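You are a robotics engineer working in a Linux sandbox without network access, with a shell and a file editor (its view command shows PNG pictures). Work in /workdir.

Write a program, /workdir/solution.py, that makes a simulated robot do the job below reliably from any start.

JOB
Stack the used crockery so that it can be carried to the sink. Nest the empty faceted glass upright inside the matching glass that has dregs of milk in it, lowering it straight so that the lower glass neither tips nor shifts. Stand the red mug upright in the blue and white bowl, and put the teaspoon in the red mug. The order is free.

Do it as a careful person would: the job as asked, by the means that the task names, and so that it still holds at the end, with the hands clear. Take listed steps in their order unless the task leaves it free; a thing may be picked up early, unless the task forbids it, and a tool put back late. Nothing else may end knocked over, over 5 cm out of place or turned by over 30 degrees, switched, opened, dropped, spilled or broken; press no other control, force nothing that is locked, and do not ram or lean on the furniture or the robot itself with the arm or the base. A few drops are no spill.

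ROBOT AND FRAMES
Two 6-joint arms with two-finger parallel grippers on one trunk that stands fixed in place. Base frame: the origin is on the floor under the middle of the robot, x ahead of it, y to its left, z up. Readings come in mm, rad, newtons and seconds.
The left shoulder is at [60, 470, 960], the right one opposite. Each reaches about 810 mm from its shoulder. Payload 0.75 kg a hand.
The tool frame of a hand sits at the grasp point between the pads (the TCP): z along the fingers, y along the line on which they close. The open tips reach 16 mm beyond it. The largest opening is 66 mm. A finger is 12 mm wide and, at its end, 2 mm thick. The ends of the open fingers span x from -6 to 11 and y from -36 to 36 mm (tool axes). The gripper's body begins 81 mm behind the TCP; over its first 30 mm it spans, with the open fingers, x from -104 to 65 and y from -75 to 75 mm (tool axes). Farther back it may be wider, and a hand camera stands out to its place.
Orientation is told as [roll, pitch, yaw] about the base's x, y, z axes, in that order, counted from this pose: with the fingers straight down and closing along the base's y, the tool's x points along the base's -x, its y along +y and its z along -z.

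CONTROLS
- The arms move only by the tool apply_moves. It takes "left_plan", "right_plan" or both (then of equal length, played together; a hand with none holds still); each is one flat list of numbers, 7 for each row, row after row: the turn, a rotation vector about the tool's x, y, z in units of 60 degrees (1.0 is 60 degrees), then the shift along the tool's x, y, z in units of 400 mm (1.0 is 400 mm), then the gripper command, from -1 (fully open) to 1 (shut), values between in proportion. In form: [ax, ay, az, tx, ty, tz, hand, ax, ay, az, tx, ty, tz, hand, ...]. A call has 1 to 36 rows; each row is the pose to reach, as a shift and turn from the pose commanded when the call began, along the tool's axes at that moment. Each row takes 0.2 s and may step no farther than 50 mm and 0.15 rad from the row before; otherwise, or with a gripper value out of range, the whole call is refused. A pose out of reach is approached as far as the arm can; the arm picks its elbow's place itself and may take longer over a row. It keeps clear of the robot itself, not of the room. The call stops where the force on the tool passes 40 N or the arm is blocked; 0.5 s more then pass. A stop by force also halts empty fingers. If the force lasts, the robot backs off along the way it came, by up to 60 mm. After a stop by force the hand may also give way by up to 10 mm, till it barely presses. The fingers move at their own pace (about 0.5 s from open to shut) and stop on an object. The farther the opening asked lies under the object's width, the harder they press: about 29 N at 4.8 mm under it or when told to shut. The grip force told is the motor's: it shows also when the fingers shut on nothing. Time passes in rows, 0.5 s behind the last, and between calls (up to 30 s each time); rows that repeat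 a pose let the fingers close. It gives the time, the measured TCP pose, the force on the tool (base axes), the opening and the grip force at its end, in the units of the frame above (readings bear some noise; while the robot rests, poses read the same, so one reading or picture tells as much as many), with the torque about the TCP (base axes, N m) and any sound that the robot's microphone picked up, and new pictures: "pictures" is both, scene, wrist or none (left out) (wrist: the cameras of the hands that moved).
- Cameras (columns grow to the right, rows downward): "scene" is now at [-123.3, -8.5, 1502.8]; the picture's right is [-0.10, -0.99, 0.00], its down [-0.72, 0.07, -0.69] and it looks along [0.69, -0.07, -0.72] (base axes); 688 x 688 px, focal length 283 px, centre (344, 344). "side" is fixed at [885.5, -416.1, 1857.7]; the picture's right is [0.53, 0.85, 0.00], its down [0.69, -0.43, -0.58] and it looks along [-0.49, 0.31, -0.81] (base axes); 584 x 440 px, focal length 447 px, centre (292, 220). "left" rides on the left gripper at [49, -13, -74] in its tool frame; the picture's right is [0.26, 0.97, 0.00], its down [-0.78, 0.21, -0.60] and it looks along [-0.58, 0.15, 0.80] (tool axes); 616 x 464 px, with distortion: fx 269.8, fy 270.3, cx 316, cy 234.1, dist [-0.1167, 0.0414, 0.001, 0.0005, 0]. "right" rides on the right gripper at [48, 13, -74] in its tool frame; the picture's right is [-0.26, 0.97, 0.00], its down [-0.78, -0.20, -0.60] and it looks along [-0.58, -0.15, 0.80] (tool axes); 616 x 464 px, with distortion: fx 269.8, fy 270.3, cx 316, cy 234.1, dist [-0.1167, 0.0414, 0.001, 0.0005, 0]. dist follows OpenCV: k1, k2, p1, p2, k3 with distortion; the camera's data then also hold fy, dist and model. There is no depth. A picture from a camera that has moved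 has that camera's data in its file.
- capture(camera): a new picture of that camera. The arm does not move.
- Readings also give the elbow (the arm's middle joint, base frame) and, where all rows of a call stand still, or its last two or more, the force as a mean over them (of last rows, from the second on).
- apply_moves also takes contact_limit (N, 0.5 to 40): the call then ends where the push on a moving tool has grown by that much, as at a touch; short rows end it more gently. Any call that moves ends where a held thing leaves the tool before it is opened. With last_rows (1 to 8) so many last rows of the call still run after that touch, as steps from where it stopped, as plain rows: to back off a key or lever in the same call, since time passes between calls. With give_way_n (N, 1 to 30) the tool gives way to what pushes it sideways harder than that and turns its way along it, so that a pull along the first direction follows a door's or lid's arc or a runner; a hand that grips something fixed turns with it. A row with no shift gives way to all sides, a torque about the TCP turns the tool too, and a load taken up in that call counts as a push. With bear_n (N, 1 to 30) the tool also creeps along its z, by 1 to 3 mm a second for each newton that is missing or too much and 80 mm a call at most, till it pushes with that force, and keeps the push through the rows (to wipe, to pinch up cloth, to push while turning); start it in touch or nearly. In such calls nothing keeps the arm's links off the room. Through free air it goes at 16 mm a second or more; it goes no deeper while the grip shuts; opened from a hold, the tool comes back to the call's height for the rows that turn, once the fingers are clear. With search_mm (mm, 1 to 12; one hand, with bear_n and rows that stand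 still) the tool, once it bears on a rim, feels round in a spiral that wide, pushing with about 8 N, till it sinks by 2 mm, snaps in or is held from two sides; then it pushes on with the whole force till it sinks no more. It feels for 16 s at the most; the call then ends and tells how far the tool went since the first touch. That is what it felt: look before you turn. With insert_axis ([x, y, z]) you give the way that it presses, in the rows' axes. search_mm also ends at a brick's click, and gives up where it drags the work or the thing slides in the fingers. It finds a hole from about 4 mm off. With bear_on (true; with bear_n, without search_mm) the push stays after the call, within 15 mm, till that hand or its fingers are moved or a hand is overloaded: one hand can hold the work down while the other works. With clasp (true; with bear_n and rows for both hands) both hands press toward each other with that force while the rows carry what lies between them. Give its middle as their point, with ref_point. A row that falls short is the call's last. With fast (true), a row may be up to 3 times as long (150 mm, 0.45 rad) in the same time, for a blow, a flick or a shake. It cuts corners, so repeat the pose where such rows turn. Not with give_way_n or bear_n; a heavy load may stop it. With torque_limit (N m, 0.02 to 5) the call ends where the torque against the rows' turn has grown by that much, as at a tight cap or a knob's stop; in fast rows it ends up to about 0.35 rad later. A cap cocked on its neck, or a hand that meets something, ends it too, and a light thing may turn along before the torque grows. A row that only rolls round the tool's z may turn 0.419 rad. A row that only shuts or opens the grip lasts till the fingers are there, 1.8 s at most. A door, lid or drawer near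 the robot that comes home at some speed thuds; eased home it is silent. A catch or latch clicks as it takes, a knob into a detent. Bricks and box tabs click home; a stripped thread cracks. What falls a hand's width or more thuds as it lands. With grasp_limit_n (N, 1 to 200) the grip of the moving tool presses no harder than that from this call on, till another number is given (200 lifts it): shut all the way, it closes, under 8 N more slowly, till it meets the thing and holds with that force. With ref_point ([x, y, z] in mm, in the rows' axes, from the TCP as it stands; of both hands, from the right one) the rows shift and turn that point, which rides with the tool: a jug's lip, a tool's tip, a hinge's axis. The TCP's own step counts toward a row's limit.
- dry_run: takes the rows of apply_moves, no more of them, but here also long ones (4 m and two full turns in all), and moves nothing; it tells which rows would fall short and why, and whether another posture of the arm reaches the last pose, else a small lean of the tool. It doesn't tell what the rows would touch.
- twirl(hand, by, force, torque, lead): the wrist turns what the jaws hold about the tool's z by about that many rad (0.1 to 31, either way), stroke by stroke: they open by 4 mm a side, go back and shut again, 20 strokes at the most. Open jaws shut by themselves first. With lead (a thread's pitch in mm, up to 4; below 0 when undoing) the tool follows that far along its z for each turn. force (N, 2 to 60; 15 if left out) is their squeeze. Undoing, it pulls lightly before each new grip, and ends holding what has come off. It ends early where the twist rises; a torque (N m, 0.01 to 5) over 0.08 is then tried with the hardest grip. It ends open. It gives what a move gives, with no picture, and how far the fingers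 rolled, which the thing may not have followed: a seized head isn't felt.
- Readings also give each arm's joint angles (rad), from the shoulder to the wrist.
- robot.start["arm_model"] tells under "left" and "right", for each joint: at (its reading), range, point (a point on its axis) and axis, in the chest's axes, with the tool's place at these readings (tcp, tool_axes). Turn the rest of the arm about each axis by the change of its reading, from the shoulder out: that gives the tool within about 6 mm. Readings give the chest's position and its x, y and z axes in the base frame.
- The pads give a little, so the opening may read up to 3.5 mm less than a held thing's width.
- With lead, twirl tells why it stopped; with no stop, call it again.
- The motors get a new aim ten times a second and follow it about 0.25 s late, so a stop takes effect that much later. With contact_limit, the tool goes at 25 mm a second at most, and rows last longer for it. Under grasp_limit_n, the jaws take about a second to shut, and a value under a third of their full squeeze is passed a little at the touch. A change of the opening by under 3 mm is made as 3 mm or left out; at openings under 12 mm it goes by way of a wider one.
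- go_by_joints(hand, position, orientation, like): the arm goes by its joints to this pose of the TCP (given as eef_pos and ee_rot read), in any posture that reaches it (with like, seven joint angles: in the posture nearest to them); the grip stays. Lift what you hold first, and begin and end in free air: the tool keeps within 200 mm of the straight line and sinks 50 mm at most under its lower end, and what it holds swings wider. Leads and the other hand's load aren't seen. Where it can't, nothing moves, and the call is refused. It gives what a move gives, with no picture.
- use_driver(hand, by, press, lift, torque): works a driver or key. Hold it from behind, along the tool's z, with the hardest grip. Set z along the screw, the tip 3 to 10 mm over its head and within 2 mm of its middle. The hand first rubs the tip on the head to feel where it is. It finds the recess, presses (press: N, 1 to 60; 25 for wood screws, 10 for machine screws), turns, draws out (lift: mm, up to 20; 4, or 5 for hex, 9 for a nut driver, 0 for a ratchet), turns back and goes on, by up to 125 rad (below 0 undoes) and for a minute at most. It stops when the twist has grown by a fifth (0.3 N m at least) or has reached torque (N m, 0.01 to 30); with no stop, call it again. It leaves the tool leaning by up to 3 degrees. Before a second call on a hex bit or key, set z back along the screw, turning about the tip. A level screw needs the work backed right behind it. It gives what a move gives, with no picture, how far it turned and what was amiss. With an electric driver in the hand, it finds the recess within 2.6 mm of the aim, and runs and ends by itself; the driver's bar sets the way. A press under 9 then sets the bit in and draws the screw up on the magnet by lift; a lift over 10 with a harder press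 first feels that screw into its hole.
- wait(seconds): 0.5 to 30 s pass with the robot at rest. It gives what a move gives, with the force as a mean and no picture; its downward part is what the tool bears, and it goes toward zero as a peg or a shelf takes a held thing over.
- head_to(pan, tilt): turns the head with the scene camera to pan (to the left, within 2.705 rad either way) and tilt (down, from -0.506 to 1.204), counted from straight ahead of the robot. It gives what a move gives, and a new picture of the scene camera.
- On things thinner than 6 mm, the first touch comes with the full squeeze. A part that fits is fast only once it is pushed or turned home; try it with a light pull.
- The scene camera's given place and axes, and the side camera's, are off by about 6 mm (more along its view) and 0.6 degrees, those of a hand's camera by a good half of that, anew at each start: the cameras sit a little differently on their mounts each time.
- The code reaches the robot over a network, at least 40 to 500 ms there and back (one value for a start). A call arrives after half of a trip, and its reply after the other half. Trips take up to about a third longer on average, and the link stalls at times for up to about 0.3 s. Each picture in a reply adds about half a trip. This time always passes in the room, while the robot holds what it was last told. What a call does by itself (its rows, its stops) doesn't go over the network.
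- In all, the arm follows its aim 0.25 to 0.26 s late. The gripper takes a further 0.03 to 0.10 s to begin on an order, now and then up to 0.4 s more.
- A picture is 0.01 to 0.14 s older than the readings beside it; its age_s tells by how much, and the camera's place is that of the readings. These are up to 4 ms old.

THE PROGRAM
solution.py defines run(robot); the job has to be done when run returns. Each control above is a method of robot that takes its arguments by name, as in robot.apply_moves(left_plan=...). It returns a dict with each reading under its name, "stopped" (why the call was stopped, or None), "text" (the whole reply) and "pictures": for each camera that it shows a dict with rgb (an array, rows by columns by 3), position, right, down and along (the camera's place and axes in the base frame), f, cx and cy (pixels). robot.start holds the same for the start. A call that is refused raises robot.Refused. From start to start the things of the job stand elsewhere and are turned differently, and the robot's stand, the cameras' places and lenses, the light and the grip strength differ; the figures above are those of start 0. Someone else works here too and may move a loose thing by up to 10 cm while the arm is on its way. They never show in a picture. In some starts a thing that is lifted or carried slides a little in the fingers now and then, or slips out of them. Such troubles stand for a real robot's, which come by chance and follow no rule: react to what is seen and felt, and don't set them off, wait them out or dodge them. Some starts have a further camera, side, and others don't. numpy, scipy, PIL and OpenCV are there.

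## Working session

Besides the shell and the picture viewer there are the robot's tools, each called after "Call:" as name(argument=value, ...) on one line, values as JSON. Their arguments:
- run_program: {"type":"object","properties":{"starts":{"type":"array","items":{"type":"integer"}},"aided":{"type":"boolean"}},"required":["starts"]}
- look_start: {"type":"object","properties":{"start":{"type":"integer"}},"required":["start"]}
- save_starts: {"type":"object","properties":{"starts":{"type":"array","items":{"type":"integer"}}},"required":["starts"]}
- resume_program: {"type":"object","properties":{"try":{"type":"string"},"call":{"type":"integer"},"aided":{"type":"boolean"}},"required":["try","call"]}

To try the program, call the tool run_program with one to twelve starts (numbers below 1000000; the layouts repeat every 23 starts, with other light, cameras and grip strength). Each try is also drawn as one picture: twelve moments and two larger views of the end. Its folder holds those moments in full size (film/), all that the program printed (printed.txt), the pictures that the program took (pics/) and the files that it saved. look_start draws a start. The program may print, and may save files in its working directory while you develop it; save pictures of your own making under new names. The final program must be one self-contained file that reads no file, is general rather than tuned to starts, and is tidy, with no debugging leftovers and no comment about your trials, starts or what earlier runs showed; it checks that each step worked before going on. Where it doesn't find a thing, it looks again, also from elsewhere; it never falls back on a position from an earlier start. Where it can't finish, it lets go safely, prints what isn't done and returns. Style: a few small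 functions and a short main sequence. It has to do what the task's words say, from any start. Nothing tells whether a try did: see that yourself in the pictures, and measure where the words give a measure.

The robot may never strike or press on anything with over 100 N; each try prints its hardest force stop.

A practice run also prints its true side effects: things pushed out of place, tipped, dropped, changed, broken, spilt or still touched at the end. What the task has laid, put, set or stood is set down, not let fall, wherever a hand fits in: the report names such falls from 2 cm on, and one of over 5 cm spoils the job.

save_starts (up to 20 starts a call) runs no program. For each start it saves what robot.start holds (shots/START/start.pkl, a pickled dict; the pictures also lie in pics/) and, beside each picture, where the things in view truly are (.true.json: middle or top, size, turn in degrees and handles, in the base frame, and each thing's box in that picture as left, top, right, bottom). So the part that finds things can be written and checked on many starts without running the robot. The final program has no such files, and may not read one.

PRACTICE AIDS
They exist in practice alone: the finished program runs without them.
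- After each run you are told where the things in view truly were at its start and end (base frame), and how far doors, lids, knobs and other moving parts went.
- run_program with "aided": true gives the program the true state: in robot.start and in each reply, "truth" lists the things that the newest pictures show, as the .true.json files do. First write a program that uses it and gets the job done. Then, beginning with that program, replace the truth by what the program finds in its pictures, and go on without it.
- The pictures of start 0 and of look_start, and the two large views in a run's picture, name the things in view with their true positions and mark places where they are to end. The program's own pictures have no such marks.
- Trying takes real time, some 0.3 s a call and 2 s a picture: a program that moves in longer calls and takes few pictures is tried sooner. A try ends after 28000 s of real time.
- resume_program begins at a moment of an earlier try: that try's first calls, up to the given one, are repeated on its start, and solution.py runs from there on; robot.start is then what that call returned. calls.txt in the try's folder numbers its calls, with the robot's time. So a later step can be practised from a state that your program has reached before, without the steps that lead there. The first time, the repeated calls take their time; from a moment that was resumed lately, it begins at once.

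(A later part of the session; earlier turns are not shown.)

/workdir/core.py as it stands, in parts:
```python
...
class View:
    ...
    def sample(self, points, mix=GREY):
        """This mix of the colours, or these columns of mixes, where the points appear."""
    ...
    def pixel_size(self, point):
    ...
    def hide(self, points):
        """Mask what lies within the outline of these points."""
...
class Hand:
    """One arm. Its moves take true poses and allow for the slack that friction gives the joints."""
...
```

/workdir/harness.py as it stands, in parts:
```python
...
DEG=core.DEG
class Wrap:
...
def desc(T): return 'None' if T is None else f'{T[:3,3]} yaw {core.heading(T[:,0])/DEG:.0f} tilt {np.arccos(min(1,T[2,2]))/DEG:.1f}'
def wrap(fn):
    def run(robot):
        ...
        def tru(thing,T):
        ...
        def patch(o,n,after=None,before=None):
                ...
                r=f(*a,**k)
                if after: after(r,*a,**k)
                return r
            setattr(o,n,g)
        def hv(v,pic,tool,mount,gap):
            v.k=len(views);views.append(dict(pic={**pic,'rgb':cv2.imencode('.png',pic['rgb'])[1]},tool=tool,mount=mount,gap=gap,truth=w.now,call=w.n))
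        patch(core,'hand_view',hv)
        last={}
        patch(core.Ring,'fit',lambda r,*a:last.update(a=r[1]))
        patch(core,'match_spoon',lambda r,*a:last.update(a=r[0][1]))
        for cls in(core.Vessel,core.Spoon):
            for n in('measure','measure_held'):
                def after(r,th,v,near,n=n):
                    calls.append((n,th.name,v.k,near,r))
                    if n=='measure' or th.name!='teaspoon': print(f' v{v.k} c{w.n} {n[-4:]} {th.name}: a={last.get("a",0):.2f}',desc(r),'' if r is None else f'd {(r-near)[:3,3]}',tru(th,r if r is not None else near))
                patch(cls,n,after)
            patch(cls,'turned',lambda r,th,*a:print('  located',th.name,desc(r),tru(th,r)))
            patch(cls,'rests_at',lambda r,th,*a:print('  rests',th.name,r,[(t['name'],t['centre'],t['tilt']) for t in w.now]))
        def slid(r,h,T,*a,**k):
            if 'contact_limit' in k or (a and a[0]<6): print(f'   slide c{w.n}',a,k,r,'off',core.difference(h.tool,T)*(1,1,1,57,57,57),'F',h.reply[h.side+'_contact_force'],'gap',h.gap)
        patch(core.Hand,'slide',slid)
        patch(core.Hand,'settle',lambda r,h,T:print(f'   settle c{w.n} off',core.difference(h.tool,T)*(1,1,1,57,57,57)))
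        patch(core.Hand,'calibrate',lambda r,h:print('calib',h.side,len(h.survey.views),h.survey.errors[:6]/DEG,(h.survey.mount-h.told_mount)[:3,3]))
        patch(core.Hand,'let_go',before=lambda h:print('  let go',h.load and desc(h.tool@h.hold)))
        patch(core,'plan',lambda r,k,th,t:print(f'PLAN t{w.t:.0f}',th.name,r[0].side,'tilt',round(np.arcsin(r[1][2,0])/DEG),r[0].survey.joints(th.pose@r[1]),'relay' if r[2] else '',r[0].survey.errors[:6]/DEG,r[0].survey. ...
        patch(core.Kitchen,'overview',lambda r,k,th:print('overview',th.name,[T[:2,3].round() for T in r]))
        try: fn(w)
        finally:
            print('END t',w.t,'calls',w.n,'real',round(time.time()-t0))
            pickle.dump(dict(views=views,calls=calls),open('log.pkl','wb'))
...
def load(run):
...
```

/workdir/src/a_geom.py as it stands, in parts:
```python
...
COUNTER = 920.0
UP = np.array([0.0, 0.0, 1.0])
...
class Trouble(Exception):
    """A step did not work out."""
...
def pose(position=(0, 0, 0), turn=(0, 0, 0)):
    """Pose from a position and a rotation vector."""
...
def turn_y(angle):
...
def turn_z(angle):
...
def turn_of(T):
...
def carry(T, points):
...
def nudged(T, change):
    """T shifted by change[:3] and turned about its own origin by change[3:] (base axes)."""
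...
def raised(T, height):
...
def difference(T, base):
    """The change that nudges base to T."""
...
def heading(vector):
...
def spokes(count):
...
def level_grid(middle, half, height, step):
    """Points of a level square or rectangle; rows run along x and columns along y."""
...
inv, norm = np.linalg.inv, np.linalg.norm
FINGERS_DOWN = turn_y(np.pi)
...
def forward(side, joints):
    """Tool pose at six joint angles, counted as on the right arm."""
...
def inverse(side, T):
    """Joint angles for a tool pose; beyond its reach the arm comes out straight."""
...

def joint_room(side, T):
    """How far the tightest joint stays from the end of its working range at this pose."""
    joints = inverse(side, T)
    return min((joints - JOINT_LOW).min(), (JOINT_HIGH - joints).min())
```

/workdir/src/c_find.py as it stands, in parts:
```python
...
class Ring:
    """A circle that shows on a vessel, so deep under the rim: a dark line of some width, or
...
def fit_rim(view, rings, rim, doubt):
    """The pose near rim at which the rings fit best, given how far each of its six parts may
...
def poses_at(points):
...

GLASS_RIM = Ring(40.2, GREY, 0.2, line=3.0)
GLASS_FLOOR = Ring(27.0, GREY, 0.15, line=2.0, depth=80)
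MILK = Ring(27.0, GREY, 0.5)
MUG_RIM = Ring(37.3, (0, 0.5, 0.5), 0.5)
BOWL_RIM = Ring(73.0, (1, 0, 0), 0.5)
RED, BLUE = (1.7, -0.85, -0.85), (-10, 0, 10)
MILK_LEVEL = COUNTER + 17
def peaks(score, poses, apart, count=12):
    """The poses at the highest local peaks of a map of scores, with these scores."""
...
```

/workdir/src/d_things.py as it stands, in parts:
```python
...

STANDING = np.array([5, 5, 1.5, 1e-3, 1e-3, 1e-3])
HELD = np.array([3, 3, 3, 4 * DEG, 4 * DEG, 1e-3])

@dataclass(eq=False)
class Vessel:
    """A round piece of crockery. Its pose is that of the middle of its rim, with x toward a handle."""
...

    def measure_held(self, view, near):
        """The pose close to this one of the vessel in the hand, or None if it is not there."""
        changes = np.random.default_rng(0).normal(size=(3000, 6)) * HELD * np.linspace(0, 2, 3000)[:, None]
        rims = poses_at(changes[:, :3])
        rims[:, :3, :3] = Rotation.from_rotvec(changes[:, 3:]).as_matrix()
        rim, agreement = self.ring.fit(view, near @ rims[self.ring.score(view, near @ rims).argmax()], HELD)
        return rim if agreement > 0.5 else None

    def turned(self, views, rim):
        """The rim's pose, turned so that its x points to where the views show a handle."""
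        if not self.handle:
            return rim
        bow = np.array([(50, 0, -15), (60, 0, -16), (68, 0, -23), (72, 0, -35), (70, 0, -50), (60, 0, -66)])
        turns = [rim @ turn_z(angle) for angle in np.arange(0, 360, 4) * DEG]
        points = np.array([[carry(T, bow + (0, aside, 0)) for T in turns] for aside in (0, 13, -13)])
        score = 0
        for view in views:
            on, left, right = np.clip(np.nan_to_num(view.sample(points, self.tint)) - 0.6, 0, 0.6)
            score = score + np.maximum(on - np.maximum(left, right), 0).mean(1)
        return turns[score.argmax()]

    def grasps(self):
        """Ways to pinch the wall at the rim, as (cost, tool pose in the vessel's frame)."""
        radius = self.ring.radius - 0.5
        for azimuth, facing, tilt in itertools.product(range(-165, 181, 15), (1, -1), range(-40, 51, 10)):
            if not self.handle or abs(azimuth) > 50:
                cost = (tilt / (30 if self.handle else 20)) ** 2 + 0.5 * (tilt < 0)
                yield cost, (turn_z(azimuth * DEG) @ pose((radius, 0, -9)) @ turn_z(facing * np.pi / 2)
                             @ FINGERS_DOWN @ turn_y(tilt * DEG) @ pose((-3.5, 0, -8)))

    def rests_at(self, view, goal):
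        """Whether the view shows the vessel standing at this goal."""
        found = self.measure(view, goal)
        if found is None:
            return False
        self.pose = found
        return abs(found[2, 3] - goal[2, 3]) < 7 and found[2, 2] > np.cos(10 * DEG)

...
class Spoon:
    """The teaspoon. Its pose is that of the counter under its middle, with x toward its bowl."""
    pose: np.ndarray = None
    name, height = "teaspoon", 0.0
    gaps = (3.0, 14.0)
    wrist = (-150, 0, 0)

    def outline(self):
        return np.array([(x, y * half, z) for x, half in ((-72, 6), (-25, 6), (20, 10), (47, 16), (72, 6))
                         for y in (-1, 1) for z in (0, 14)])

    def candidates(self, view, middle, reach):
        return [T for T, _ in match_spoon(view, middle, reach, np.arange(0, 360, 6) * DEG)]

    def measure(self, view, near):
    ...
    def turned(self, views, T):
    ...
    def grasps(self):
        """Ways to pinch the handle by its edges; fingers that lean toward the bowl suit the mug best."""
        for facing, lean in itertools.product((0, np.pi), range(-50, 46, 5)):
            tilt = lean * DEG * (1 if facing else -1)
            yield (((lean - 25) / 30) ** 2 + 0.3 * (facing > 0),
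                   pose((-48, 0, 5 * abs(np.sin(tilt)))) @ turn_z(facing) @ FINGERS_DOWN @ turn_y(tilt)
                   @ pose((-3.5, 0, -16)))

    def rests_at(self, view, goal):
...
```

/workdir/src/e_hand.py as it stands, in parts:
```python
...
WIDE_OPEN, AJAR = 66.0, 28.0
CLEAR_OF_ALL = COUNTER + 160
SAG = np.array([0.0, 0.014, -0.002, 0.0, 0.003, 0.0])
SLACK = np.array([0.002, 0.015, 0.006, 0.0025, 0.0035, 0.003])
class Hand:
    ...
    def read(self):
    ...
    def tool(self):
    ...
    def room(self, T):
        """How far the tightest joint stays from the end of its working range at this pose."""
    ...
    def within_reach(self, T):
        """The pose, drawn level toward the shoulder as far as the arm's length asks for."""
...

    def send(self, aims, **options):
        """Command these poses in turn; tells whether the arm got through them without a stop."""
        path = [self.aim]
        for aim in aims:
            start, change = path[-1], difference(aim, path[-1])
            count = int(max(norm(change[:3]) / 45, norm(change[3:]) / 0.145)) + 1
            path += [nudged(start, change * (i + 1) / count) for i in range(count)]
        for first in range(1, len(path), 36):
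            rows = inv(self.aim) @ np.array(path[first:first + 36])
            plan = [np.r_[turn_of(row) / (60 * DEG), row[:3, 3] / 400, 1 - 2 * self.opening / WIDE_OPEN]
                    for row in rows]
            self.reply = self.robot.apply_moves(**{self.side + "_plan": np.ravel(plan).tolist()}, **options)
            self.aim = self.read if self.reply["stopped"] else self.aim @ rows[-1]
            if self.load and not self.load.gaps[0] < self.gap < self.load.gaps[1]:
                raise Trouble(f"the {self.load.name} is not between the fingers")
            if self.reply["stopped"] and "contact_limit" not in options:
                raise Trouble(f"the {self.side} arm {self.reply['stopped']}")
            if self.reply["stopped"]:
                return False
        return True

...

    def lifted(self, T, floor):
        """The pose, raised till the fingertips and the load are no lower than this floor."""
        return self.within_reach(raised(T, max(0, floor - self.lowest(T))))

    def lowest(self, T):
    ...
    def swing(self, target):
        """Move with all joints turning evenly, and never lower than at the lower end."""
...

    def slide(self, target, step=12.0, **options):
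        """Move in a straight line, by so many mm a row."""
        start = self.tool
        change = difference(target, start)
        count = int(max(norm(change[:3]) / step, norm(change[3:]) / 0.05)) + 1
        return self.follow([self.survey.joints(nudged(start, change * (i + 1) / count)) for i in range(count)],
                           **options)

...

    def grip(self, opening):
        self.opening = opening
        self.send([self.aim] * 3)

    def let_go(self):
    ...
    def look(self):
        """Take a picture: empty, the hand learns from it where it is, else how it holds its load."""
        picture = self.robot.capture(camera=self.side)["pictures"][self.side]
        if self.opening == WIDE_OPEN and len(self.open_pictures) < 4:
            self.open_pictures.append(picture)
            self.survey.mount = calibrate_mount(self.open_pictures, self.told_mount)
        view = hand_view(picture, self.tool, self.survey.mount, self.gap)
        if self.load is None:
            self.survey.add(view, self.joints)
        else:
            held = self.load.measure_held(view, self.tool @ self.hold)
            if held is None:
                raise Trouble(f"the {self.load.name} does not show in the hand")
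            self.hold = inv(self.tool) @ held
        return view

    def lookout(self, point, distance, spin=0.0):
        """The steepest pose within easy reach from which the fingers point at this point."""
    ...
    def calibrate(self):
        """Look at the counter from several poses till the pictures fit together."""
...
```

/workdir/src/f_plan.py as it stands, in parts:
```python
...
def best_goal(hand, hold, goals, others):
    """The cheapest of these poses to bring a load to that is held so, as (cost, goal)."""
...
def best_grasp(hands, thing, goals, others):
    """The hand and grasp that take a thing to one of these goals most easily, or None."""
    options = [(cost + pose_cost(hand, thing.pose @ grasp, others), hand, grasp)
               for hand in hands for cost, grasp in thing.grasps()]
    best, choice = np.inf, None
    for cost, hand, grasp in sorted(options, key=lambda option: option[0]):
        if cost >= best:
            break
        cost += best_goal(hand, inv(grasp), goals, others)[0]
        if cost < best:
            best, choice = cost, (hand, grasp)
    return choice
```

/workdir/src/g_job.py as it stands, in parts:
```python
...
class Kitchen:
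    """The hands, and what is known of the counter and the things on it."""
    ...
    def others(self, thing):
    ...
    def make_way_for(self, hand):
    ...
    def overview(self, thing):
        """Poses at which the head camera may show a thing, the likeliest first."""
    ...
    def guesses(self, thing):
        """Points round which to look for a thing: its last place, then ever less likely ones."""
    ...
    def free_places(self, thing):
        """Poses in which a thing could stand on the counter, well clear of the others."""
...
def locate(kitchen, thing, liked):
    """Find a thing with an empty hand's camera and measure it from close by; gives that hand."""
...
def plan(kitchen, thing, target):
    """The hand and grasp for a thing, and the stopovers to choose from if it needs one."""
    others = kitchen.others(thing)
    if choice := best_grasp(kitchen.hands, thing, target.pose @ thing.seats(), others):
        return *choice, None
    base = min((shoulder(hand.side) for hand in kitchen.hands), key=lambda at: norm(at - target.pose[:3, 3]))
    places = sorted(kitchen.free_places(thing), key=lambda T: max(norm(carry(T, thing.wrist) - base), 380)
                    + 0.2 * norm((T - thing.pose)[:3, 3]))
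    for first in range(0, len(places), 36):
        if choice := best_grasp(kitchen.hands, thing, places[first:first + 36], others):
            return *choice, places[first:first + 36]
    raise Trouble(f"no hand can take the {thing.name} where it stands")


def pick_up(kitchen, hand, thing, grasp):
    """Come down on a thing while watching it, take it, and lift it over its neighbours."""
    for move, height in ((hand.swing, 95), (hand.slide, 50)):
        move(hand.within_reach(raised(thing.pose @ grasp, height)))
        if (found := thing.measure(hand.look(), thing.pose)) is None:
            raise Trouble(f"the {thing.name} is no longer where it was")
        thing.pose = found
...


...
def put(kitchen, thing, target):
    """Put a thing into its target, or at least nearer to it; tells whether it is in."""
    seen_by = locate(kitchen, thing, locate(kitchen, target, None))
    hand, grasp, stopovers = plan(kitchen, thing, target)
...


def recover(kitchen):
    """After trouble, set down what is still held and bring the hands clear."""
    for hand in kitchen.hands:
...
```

View /workdir/v/a.png

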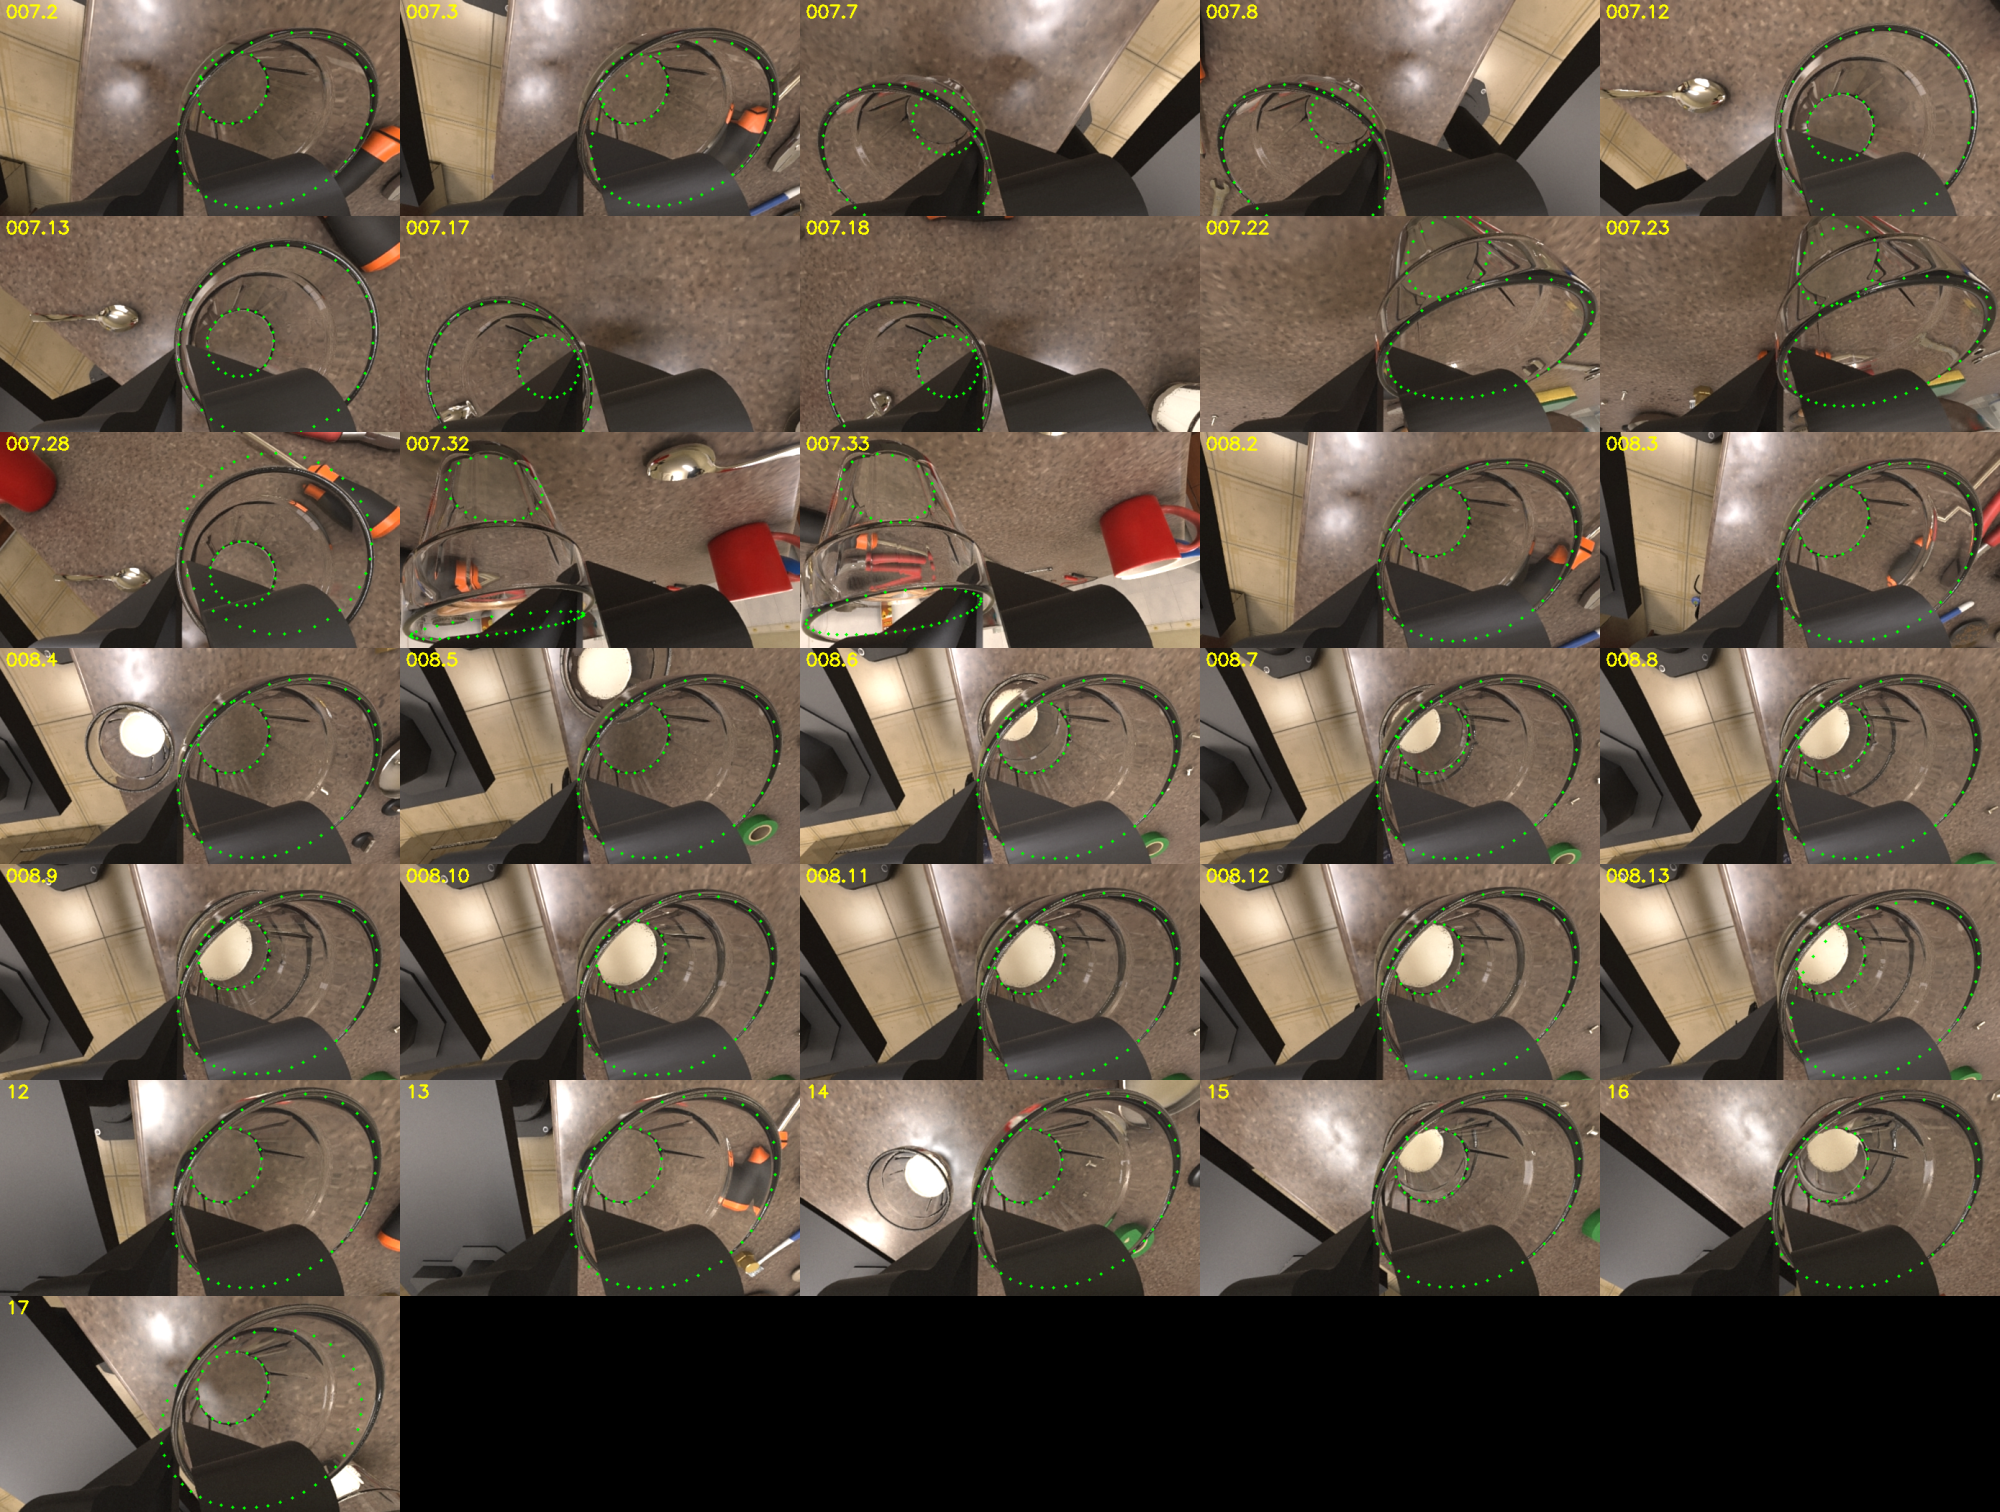

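```bash
cd /workdir && python - <<'E'
p='src/a_geom.py';s=open(p).read()
a=s.index('def joint_room');s=s[:a].rstrip()+'\n'
open(p,'w').write(s)

p='src/c_find.py';s=open(p).read()
s=s.replace('''GLASS_RIM = Ring(''','''def scattered(doubt, spread, count=3000):
    """Small changes of a pose, from none up to so many times the doubt in its six parts."""
    changes = np.random.default_rng(0).normal(size=(count, 6)) * doubt * np.linspace(0, spread, count)[:, None]
    poses = poses_at(changes[:, :3])
    poses[:, :3, :3] = Rotation.from_rotvec(changes[:, 3:]).as_matrix()
    return poses


GLASS_RIM = Ring(''')
open(p,'w').write(s)

p='src/d_things.py';s=open(p).read()
a=s.index('STANDING =');b=s.index('    def turned(self, views, rim)')
s=s[:a]+'''STANDING = np.array([5, 5, 1e-3, 1e-5, 1e-5, 1e-5])
LOOSE = np.array([4, 4, 3, 4 * DEG, 4 * DEG, 1e-5])
PINCHED = np.array([2, 0.6, 3, 1.5 * DEG, 3 * DEG, 1 * DEG])


@dataclass(eq=False)
class Vessel:
    """A round piece of crockery. Its pose is that of the middle of its rim, with x toward a
    handle; its levels are the rim's heights on the counter and in the vessel that it goes into."""
    name: str
    rings: tuple
    levels: tuple
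    tint: tuple = None
    milk: bool = False
    handle: bool = False
    pose: np.ndarray = None
    gaps, wrist, press = (1.0, 12.0), (0, 0, 0), 10

    def __post_init__(self):
        self.ring, self.height = self.rings[0], self.levels[0]

    def outline(self):
        rays = spokes(16)
        body = np.r_[rays * (self.ring.radius + 3), rays * self.ring.radius - UP * self.height]
        return np.r_[body, [(78, 0, -15), (78, 0, -60)]] if self.handle else body

    def is_raised(self, rim):
        return rim[2, 3] > COUNTER + self.height + 7

    def looks_right(self, view, rim):
        """Whether the vessel with this rim has the colour, or the milk or none, that it should."""
        if self.tint is not None:
            wall = [spokes(36) * (self.ring.radius + 1 - 0.1 * depth) - UP * depth for depth in (0, 3, 10, 25)]
            return (view.sample(carry(rim, wall), self.tint) > 1).any(0).mean() > 0.15
        pool = level_grid(rim[:2, 3], 4 * max(1, view.pixel_size(rim[:3, 3])), MILK_LEVEL, 1.5)
        milk = MILK.score(view, poses_at(pool)).max() > 0.45
        return np.isfinite(view.sample(pool)).any() and milk == (self.milk or self.is_raised(rim))

    def candidates(self, view, middle, reach):
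        """Poses round a point at which the view shows such a vessel, the likeliest first."""
        step = max(1.5, 0.7 * view.pixel_size(middle))
        rims = poses_at(level_grid(middle, reach, middle[2], step))
        score = self.ring.score(view, rims)
        if self.milk:
            score += cv2.dilate(MILK.score(view, raised(rims, MILK_LEVEL - middle[2])), np.ones((7, 7)))
        return [rim for rim, _ in peaks(score, rims, int(30 / step)) if self.looks_right(view, rim)]

    def measure(self, view, near):
        """The exact pose close to this one, or None if the view does not show the vessel there."""
        sight = (near - view.camera)[:3, 3]
        middles = [near[:3, 3] + sight * (COUNTER + level - near[2, 3]) / sight[2] for level in self.levels]
        rims = np.concatenate([poses_at(level_grid(at, 12, at[2], 1)).reshape(-1, 4, 4) for at in middles])
        rim = rims[self.ring.score(view, rims).argmax()] @ turn_z(heading(near[:, 0]))
        rim, agreement = fit_rim(view, [self.ring], rim, LOOSE if self.is_raised(rim) else STANDING)
        return rim if agreement > 0.6 else None

    def measure_held(self, view, tool, hold):
        """The vessel's pose in the hand, which was this hold before; None if it is not there."""
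        for spread in (2.5, 0.7):
            holds = scattered(PINCHED, spread) @ hold
            hold = holds[sum(ring.score(view, tool @ holds) for ring in self.rings).argmax()]
        rim, agreement = fit_rim(view, self.rings, tool @ hold, LOOSE)
        return inv(tool) @ rim if agreement > 0.6 else None

'''+s[b:]
a=s.index('    def grasps(self):');b=s.index('@dataclass(eq=False)\nclass Spoon')
s=s[:a]+'''    def grasps(self, side):
        """Ways to pinch the wall at the rim, as (cost, tool pose in the vessel's frame). A glass
        has to be held so that the camera sees its floor."""
        for azimuth, facing, tilt in itertools.product(range(-165, 181, 15), (1, -1), range(-40, 41, 10)):
            averted = (facing > 0) == (side == "left")
            if abs(azimuth) > 50 if self.handle else 20 * averted <= tilt <= 30:
                yield (((tilt - 5) / (30 if self.handle else 20)) ** 2 + 0.5 * (tilt < 0) + 0.3 * averted,
                       turn_z(azimuth * DEG) @ pose((self.ring.radius, 0, -9)) @ turn_z(facing * np.pi / 2)
                       @ FINGERS_DOWN @ turn_y(tilt * DEG) @ pose((-3.5, 0, -9)))

    def seats(self, target):
        """Poses at rest in the target."""
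        seat = pose((-4 * self.handle, 0, COUNTER + self.levels[1]))
        return [pose((*target.pose[:2, 3], 0)) @ turn_z(angle) @ seat for angle in np.arange(0, 360, 15) * DEG]

    def is_in(self, view, target):
        """Whether the view shows the vessel upright in the target."""
        if (rim := self.measure(view, self.pose)) is None:
            return False
        self.pose = rim
        return self.is_raised(rim) and rim[2, 2] > np.cos(10 * DEG) and norm((rim - target.pose)[:2, 3]) < 25


'''+s[b:]
s=s.replace('''    gaps = (3.0, 14.0)
    wrist = (-150, 0, 0)
''','''    gaps, wrist, press = (3.0, 14.0), (-150, 0, 0), 0
''')
s=s.replace('''    def measure_held(self, view, near):
        return near
''','''    def measure_held(self, view, tool, hold):
        return hold
''')
s=s.replace('''    def grasps(self):
        """Ways to pinch the handle''','''    def grasps(self, side):
        """Ways to pinch the handle''')
s=s.replace("pose((-48, 0, 5 * abs(np.sin(tilt))))","pose((-48, 0, 5 * abs(np.sin(tilt)) - 3))")
a=s.index('    def rests_at(self, view, goal):\n        return True')
s=s[:a]+'''    def seats(self, target):
        """Poses with the tip on the mug's floor and the handle leaning toward its rim."""
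        return [pose(target.pose[:3, 3]) @ turn_z(angle) @ pose((14, 0, -86)) @ turn_y(68 * DEG)
                @ pose((-70, 0, -9)) for angle in np.arange(0, 360, 15) * DEG]

    def is_in(self, view, target):
        return True
'''
open(p,'w').write(s)

p='src/e_hand.py';s=open(p).read()
a=s.index('    def send(self');b=s.index('    def lifted(self')
s=s[:a]+'''    def send(self, aims):
        """Command these poses in turn, and check that the arm was not stopped and kept its load."""
        path = [self.aim]
        for aim in aims:
            start, change = path[-1], difference(aim, path[-1])
            count = int(max(norm(change[:3]) / 45, norm(change[3:]) / 0.145)) + 1
            path += [nudged(start, change * (i + 1) / count) for i in range(count)]
        for first in range(1, len(path), 36):
            rows = inv(self.aim) @ np.array(path[first:first + 36])
            plan = [np.r_[turn_of(row) / (60 * DEG), row[:3, 3] / 400, 1 - 2 * self.opening / WIDE_OPEN]
                    for row in rows]
            self.reply = self.robot.apply_moves(**{self.side + "_plan": np.ravel(plan).tolist()})
            self.aim = self.read if self.reply["stopped"] else self.aim @ rows[-1]
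            if self.load and not self.load.gaps[0] < self.gap < self.load.gaps[1]:
                lost, self.load, self.sag = self.load, None, SAG
                lost.pose = pose((*(self.tool @ self.hold)[:2, 3], COUNTER + lost.height))
                raise Trouble(f"the {lost.name} is not between the fingers")
            if self.reply["stopped"]:
                raise Trouble(f"the {self.side} arm {self.reply['stopped']}")

    def follow(self, path):
        """Go through these joint readings, aiming each joint ahead by as much as it will trail."""
        start = last = self.joints
        lag, aims = last - inverse(self.side, self.aim), []
        for joints in path:
            weight = np.array([0, 0.015 * joints[1], 0, 0, 0, 0])
            lag = np.clip(lag - 20 * (joints - last), self.sag - SLACK, self.sag + SLACK + 2 * weight)
            aims += [forward(self.side, q - lag) for q in ([joints] if aims else [last, joints])]
            last = joints
        self.send(aims + aims[-1:])
        self.sag = self.sag + 0.7 * (abs(last - start) > 0.002) * np.clip(self.joints - last, -0.02, 0.02)

'''+s[b:]
a=s.index('    def slide(self');b=s.index('    def grip(self')
s=s[:a]+'''    def slide(self, target, step=12.0):
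        """Move in a straight line, by so many mm a row."""
        start = self.tool
        change = difference(target, start)
        count = int(max(norm(change[:3]) / step, norm(change[3:]) / 0.05)) + 1
        self.follow([self.survey.joints(nudged(start, change * (i + 1) / count)) for i in range(count)])

    def settle(self, target):
        """Slide to a pose in free air, and correct what is left over."""
        for _ in range(3):
            self.slide(target)
            if norm(difference(target, self.tool) * (1, 1, 0.5, 80, 80, 40)) < 1.3:
                break

    def lower(self, target):
        """Go straight down toward a pose in ever shorter moves, till the hand is borne and stays
        behind; gives the height over that pose at which it ends."""
        height = left = (self.tool - target)[2, 3]
        sag = self.sag
        while height > 0 and left < height + 3:
            height, sag = max(height - np.clip(height / 5, 3, 8), 0), self.sag
            self.slide(raised(target, height), 3)
            left = (self.tool - target)[2, 3]
        self.sag = sag
        return left

'''+s[b:]
s=s.replace('''            held = self.load.measure_held(view, self.tool @ self.hold)
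            if held is None:
                raise Trouble(f"the {self.load.name} does not show in the hand")
            self.hold = inv(self.tool) @ held
''','''            if (hold := self.load.measure_held(view, self.tool, self.hold)) is None:
                raise Trouble(f"the {self.load.name} does not show in the hand")
            self.hold = hold
            view.hide(carry(self.tool @ hold, self.load.outline()))
''')
open(p,'w').write(s)

p='src/f_plan.py';s=open(p).read()
s=s.replace("thing.grasps()","thing.grasps(hand.side)")
open(p,'w').write(s)

p='src/g_job.py';s=open(p).read()
s=s.replace("target.pose @ thing.seats(), others)","thing.seats(target), others)")
a=s.index('def pick_up(')
s=s[:a]+'''def pick_up(hand, thing, grasp):
    """Come down on a thing while watching it, take it, and see that it comes along."""
    for move, height in ((hand.swing, 95), (hand.slide, 50)):
        move(hand.within_reach(raised(thing.pose @ grasp, height)))
        if (found := thing.measure(hand.look(), thing.pose)) is None:
            raise Trouble(f"the {thing.name} is no longer where it was")
        thing.pose = found
    hand.grip(AJAR)
    hand.settle(raised(thing.pose @ grasp, 26))
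    if (left := hand.lower(thing.pose @ grasp)) > 9:
        raise Trouble(f"the fingers do not get round the {thing.name}")
    hand.slide(raised(thing.pose @ grasp, left + 0.5))
    hand.grip(0)
    hand.load, hand.hold = thing, inv(raised(grasp, left))
    hand.slide(raised(hand.tool, 15), 3)
    hand.look()


def carry_to(kitchen, hand, target):
    """Lift the load over all that stands near its way, and swing it to above this tool pose."""
    way = np.linspace(hand.tool[:2, 3], target[:2, 3], 10)
    floor = 20 + max([other.pose[2, 3] for other in kitchen.others(hand.load)
                      if norm(way - other.pose[:2, 3], axis=1).min() < 280], default=COUNTER + 20)
    if hand.lowest(hand.tool) < floor - 8:
        hand.slide(hand.lifted(hand.tool, floor))
    hand.swing(hand.lifted(target, floor))


def peek(kitchen, hand, target, view):
    """A tool pose near the target from which the camera, which has this view, sees past the load."""
    goal = best_goal(hand, hand.hold, hand.load.seats(target), kitchen.others(hand.load))[1]
    over = hand.lifted(goal @ inv(hand.hold), target.pose[2, 3] + 25)
    peeks = [hand.within_reach(pose(shift) @ over) for far in (0, 50, 80, 110) for shift in spokes(12) * far]
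    rim = carry(target.pose, spokes(24) * (target.ring.radius + 12))
    return max(peeks, key=lambda T: np.isfinite(view.sample(carry(view.camera @ inv(T @ hand.survey.mount), rim))).mean()
               - norm((T - over)[:3, 3]) / 600 - (hand.room(T) < 0))


def sight(kitchen, hand, target):
    """Find the target again, with the load in the hand and close to it."""
    view = hand.look()
    for guess in itertools.islice(kitchen.guesses(target), 4):
        target.pose = pose(guess - target.pose[:3, 3]) @ target.pose
        carry_to(kitchen, hand, peek(kitchen, hand, target, view))
        view = hand.look()
        if (found := target.measure(view, target.pose)) is not None:
            target.pose = found
            return
    raise Trouble(f"the {target.name} is no longer to be seen")


def hover(kitchen, hand, goals):
    """Bring the load over the easiest of these goals, and give that goal."""
    cost, goal = best_goal(hand, hand.hold, goals, kitchen.others(hand.load))
    if cost == np.inf:
        raise Trouble(f"the {hand.side} hand cannot reach where the {hand.load.name} is to go")
    carry_to(kitchen, hand, goal @ inv(hand.hold))
    return goal


def set_down(hand, goal, brim):
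    """Lower the load straight from just over this height till it is borne, let go, and withdraw."""
    thing, target = hand.load, goal @ inv(hand.hold)
    hand.settle(hand.lifted(target, brim + 12))
    left = hand.lower(raised(target, -thing.press)) - thing.press
    if abs(left) > 8:
        raise Trouble(f"the {thing.name} does not come to rest where it should")
    thing.pose = goal
    hand.let_go()
    withdraw(hand)


def withdraw(hand):
    hand.slide(raised(hand.tool, 25), 5)
    hand.slide(hand.lifted(hand.tool, CLEAR_OF_ALL))
    hand.grip(WIDE_OPEN)


def put(kitchen, thing, target):
    """Put a thing into its target, or at least nearer to it; tells whether it is in."""
    seen_by = locate(kitchen, thing, locate(kitchen, target, None))
    hand, grasp, stopovers = plan(kitchen, thing, target)
    if hand is not seen_by:
        locate(kitchen, thing, hand)
    kitchen.make_way_for(hand)
    pick_up(hand, thing, grasp)
    if stopovers:
        set_down(hand, hover(kitchen, hand, stopovers), COUNTER)
        return False
    sight(kitchen, hand, target)
    goal = hover(kitchen, hand, thing.seats(target))
    hand.look()
    set_down(hand, goal, target.pose[2, 3])
    hand.swing(hand.lookout(target.pose[:3, 3], 160))
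    return thing.is_in(hand.look(), target)


def recover(kitchen):
    """After trouble, set down what is still held and bring the hands clear."""
    for hand in kitchen.hands:
        if thing := hand.load:
            places = sorted(kitchen.free_places(thing), key=lambda T: norm((T - thing.pose)[:3, 3]))
            set_down(hand, hover(kitchen, hand, places[:60]), COUNTER)
        if hand.opening < WIDE_OPEN or hand.lowest(hand.tool) < CLEAR_OF_ALL - 10:
            hand.let_go()
            withdraw(hand)


def persist(tries, step, *arguments):
    """Repeat a step till it tells that it worked; tells whether it did."""
    for _ in range(tries):
        try:
            if step(*arguments):
                return True
        except Trouble as trouble:
            print(f"Trouble: {trouble}.")
    return False


def run(robot):
    glass = Vessel("empty glass", (GLASS_RIM, GLASS_FLOOR), (90, 117))
    milk_glass = Vessel("glass with milk", (GLASS_RIM,), (90,), milk=True)
    mug = Vessel("red mug", (MUG_RIM,), (95, 109), tint=RED, handle=True)
    bowl = Vessel("bowl", (BOWL_RIM,), (68,), tint=BLUE)
    spoon = Spoon()
    kitchen = Kitchen(robot, [bowl, mug, milk_glass, glass, spoon])
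    kitchen.make_way_for(None)
    for thing in kitchen.things:
        thing.pose = next(iter(kitchen.overview(thing)), None)
    for hand in kitchen.hands:
        hand.calibrate()
    for thing, target in ((glass, milk_glass), (mug, bowl), (spoon, mug)):
        if not persist(5, put, kitchen, thing, target):
            print(f"Not done: the {thing.name} is not in the {target.name}.")
    persist(3, lambda: recover(kitchen) or True)
    kitchen.make_way_for(None)
'''
s=s.replace('''    seen_by = locate(''','''    recover(kitchen)
    seen_by = locate(''')
open(p,'w').write(s)

p='harness.py';s=open(p).read()
a=s.index("        patch(core.Ring,'fit'");b=s.index("        patch(core.Hand,'settle'")
s=s[:a]+'''        patch(core,'fit_rim',lambda r,*a:last.update(a=r[1]))
        patch(core,'match_spoon',lambda r,*a:last.update(a=r[0][1]))
        for cls in(core.Vessel,core.Spoon):
            def after(r,th,v,near):
                calls.append(('measure',th.name,v.k,near,r))
                print(f' v{v.k} c{w.n} {th.name}: a={last.get("a",0):.2f}',desc(r),'' if r is None else f'd {(r-near)[:3,3]}',tru(th,r if r is not None else near))
            patch(cls,'measure',after)
            def after(r,th,v,tool,hold):
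                T=None if r is None else tool@r
                calls.append(('held',th.name,v.k,tool@hold,T))
                print(f' v{v.k} c{w.n} HELD {th.name}: a={last.get("a",0):.2f}',desc(T),'' if r is None else f'hold {r[:3,3]} chg {core.difference(r,hold)*(1,1,1,57,57,57)}',tru(th,T if r is not None else tool@hold))
            patch(cls,'measure_held',after)
            patch(cls,'turned',lambda r,th,*a:print('  located',th.name,desc(r),tru(th,r)))
            patch(cls,'is_in',lambda r,th,*a:print('  IS_IN',th.name,r,[(t['name'],t['centre'],t['tilt']) for t in w.now]))
        steps=[]
        def slid(r,h,T,*a,**k):
            d=core.difference(h.tool,T)
            steps.append(f'{T[2,3]:.0f}:{d[0]:.1f},{d[1]:.1f},{d[2]:.1f}/{h.reply[h.side+"_contact_force"][2]:.0f}')
        patch(core.Hand,'slide',slid)
        patch(core.Hand,'lower',lambda r,h,T:print(f'   lower c{w.n} left {r:.1f} gap {h.gap}',' '.join(steps)),before=lambda *a:steps.clear())
'''+s[b:]
s=s.replace("print('  let go',h.load and desc(h.tool@h.hold))","print('  let go',h.gap,h.load and desc(h.tool@h.hold))")
open(p,'w').write(s)
E
./build.sh; cat t14.py; grep -n "grasps()\|seats()" src/*
```

```text
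from harness import *
from core import *
from t12 import truth
import time
class R: pass
for s in range(23):
    r=R();r.start=pickle.load(open(f'shots/{s}/start.pkl','rb'));T=truth(s);t0=time.time()
    H=[Hand(r,x,300) for x in('left','right')]
    K=dict(bowl=Vessel('bowl',BOWL_RIM,68,tint=BLUE),mug=Vessel('mug',MUG_RIM,95,tint=RED,handle=True,seat=(-4,0,41)),milk=Vessel('m',GLASS_RIM,90,milk=True),glass=Vessel('g',GLASS_RIM,90,seat=(0,0,27)),spoon=Spoon())
    for n,k in K.items():
        c=centre(T[n]);c[2]=920+k.height;k.pose=pose(c)@turn_z(T[n]['yaw']*DEG)
    out=[]
    for a,b in(('glass','milk'),('mug','bowl'),('spoon','mug')):
        th=K[a];oth=[k for k in K.values() if k is not th];goals=[K[b].pose@x for x in th.seats()]
        c=best_grasp(H,th,goals,oth)
        if c is None: out.append(f'{a} NONE');th.pose=goals[0];continue
        h,g=c;G=th.pose@g;gc,goal=best_goal(h,inv(g),goals,oth);E=goal@g
        out.append(f'{a} {h.side[0]} tilt {np.arcsin(G[2,0])/DEG:.0f} spin {h.survey.joints(G)[5]:.1f} c {pose_cost(h,G,oth):.1f}->{gc:.1f} {h.survey.joints(E)[3:].round(1)}');th.pose=goal
    print(s,' | '.join(out),round(time.time()-t0,1))
```

```bash
cd /workdir && sed -i "s/^    K=dict(.*/    K=dict(bowl=Vessel('bowl',(BOWL_RIM,),(68,),tint=BLUE),mug=Vessel('mug',(MUG_RIM,),(95,109),tint=RED,handle=True),milk=Vessel('m',(GLASS_RIM,),(90,),milk=True),glass=Vessel('g',(GLASS_RIM,GLASS_FLOOR),(90,117)),spoon=Spoon())/; s/goals=\[K\[b\].pose@x for x in th.seats()\]/goals=th.seats(K[b])/" t14.py && python t14.py
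```

```text
0 glass r tilt 10 spin 2.4 c 0.1->0.0 [0.2 1.5 1.9] | mug l tilt 40 spin -2.6 c 0.1->0.0 [-0.7  1.6 -1.2] | spoon NONE 0.5
1 glass r tilt 10 spin 2.5 c 0.1->0.0 [0.2 1.5 1.6] | mug l tilt -0 spin -0.8 c 0.0->0.0 [ 0.   1.5 -0.1] | spoon l tilt -10 spin 1.7 c 0.0->0.0 [-0.9  1.6 -1.1] 0.3
2 glass r tilt 10 spin 2.2 c 0.0->0.0 [0.2 1.5 1.2] | mug l tilt 10 spin 2.7 c 0.1->0.0 [-0.2  1.5 -1.2] | spoon l tilt -25 spin -0.0 c 0.0->0.0 [-0.7  1.6 -1.3] 0.3
3 glass r tilt 10 spin 2.3 c 0.1->0.0 [0.2 1.5 1.7] | mug l tilt 10 spin -2.3 c 0.1->0.0 [-0.2  1.4 -1.6] | spoon l tilt -15 spin 2.6 c 0.0->0.0 [-1.   1.1 -1.5] 0.3
4 glass r tilt -0 spin 2.4 c 0.0->0.0 [-0.   1.5  0.4] | mug l tilt 10 spin -2.3 c 0.1->0.0 [-0.1  1.6 -1. ] | spoon l tilt -25 spin 1.3 c 0.0->0.0 [-0.7  1.6 -1.3] 0.4
5 glass r tilt 10 spin 2.1 c 0.0->0.0 [0.2 1.5 1.3] | mug l tilt 20 spin -2.3 c 0.1->0.0 [-0.3  1.5 -1.4] | spoon l tilt -25 spin 1.4 c 0.0->0.0 [0.8 1.5 1.5] 0.3
6 glass r tilt 10 spin 2.6 c 0.0->0.0 [0.2 1.5 1.2] | mug l tilt 10 spin -2.0 c 0.1->0.0 [-0.2  1.5 -1.1] | spoon l tilt -0 spin 0.7 c 1.0->0.7 [-1.2  1.6 -1.1] 0.3
7 glass r tilt 10 spin 2.0 c 0.1->0.0 [0.2 1.5 1.4] | mug l tilt 40 spin -2.7 c 0.7->0.0 [-0.7  1.5 -1.4] | spoon l tilt -45 spin 1.3 c 1.5->0.0 [-0.3  1.4 -2.2] 0.3
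8 glass r tilt -0 spin 2.5 c 0.0->0.0 [-0.   1.5  1.5] | mug l tilt 20 spin -2.5 c 0.5->0.0 [-0.3  1.5 -1.3] | spoon l tilt -25 spin 0.7 c 0.0->0.0 [0.7 1.6 1.3] 0.4
9 glass r tilt 10 spin 2.0 c 0.0->0.0 [0.1 1.5 2.2] | mug l tilt 20 spin -2.4 c 0.3->0.0 [-0.3  1.5 -1.3] | spoon l tilt -5 spin 0.8 c 0.3->0.0 [1.  1.7 1.1] 0.3
10 glass r tilt 10 spin 2.6 c 0.1->0.0 [0.2 1.5 1.2] | mug l tilt 20 spin 2.1 c 0.1->0.0 [0.3 1.5 1.1] | spoon l tilt -10 spin -2.4 c 0.0->0.0 [-0.9  1.6 -1.1] 0.3
11 glass r tilt -0 spin 2.0 c 0.0->0.0 [ 0.   1.5 -0.3] | mug l tilt 10 spin -2.3 c 0.1->0.0 [-0.1  1.6 -0.9] | spoon l tilt -25 spin -1.4 c 0.0->0.0 [-0.7  1.6 -1.3] 0.3
12 glass r tilt 10 spin 2.6 c 0.0->0.1 [0.1 1.5 2.5] | mug l tilt 20 spin -2.6 c 0.1->0.0 [-0.3  1.5 -1.4] | spoon l tilt -20 spin 1.0 c 0.0->0.0 [-0.8  1.6 -1.3] 0.4
13 glass r tilt 10 spin -2.2 c 0.0->0.0 [0.2 1.5 1.6] | mug l tilt 10 spin -2.2 c 0.1->0.0 [-0.2  1.5 -1.5] | spoon l tilt -5 spin -2.8 c 0.6->0.0 [-1.   1.7 -1.2] 0.4
14 glass r tilt 10 spin 2.1 c 0.1->0.0 [0.2 1.5 2. ] | mug l tilt 10 spin -2.6 c 0.1->0.0 [-0.2  1.5 -1.3] | spoon l tilt -15 spin -2.8 c 0.8->0.0 [-0.9  1.4 -1.4] 0.3
15 glass r tilt 10 spin 2.2 c 0.0->0.1 [0.1 1.6 2.5] | mug l tilt 40 spin -2.8 c 1.0->0.0 [-0.7  1.5 -1.3] | spoon l tilt 5 spin -2.5 c 0.6->1.5 [1.2 1.7 1.1] 0.5
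16 glass r tilt 10 spin 2.5 c 0.0->0.1 [0.1 1.5 2.3] | mug l tilt 10 spin -2.1 c 0.1->0.0 [-0.2  1.5 -1.4] | spoon l tilt -0 spin 0.1 c 0.1->1.5 [ 1.5  0.6 -1.8] 0.5
17 glass r tilt 20 spin 2.4 c 0.1->0.0 [0.3 1.5 1.4] | mug l tilt 20 spin -2.2 c 0.1->0.0 [-0.3  1.5 -1.3] | spoon NONE 0.6
18 glass r tilt 10 spin 2.6 c 0.1->0.0 [0.2 1.5 1.4] | mug l tilt 10 spin -2.5 c 0.1->0.0 [-0.1  1.5 -0.9] | spoon l tilt -25 spin 0.6 c 0.0->0.0 [-0.7  1.6 -1.2] 0.3
19 glass r tilt 10 spin 2.6 c 0.1->0.1 [0.1 1.5 2.5] | mug l tilt 30 spin -2.6 c 0.1->0.0 [-0.5  1.6 -1.4] | spoon l tilt -5 spin 2.6 c 0.1->0.0 [1.1 1.6 1.3] 0.3
20 glass r tilt -0 spin -1.8 c 0.0->0.0 [-0.   1.5  1.8] | mug l tilt 10 spin -2.0 c 0.1->0.0 [-0.2  1.5 -1.2] | spoon l tilt 5 spin -2.9 c 1.1->1.5 [1.2 1.6 1.1] 0.6
21 glass r tilt 10 spin 2.2 c 0.1->0.0 [0.2 1.5 1.6] | mug l tilt 10 spin -2.3 c 0.1->0.0 [-0.2  1.4 -1.8] | spoon l tilt -10 spin -2.3 c 0.0->0.0 [-1.   1.7 -1.2] 0.3
22 glass r tilt -0 spin -2.3 c 0.0->0.0 [-0.   1.5  0.1] | mug r tilt 40 spin 1.5 c 0.0->0.6 [0.4 1.1 2.5] | spoon r tilt -10 spin -1.0 c 0.0->0.1 [0.5 0.7 2.6] 1.2
```

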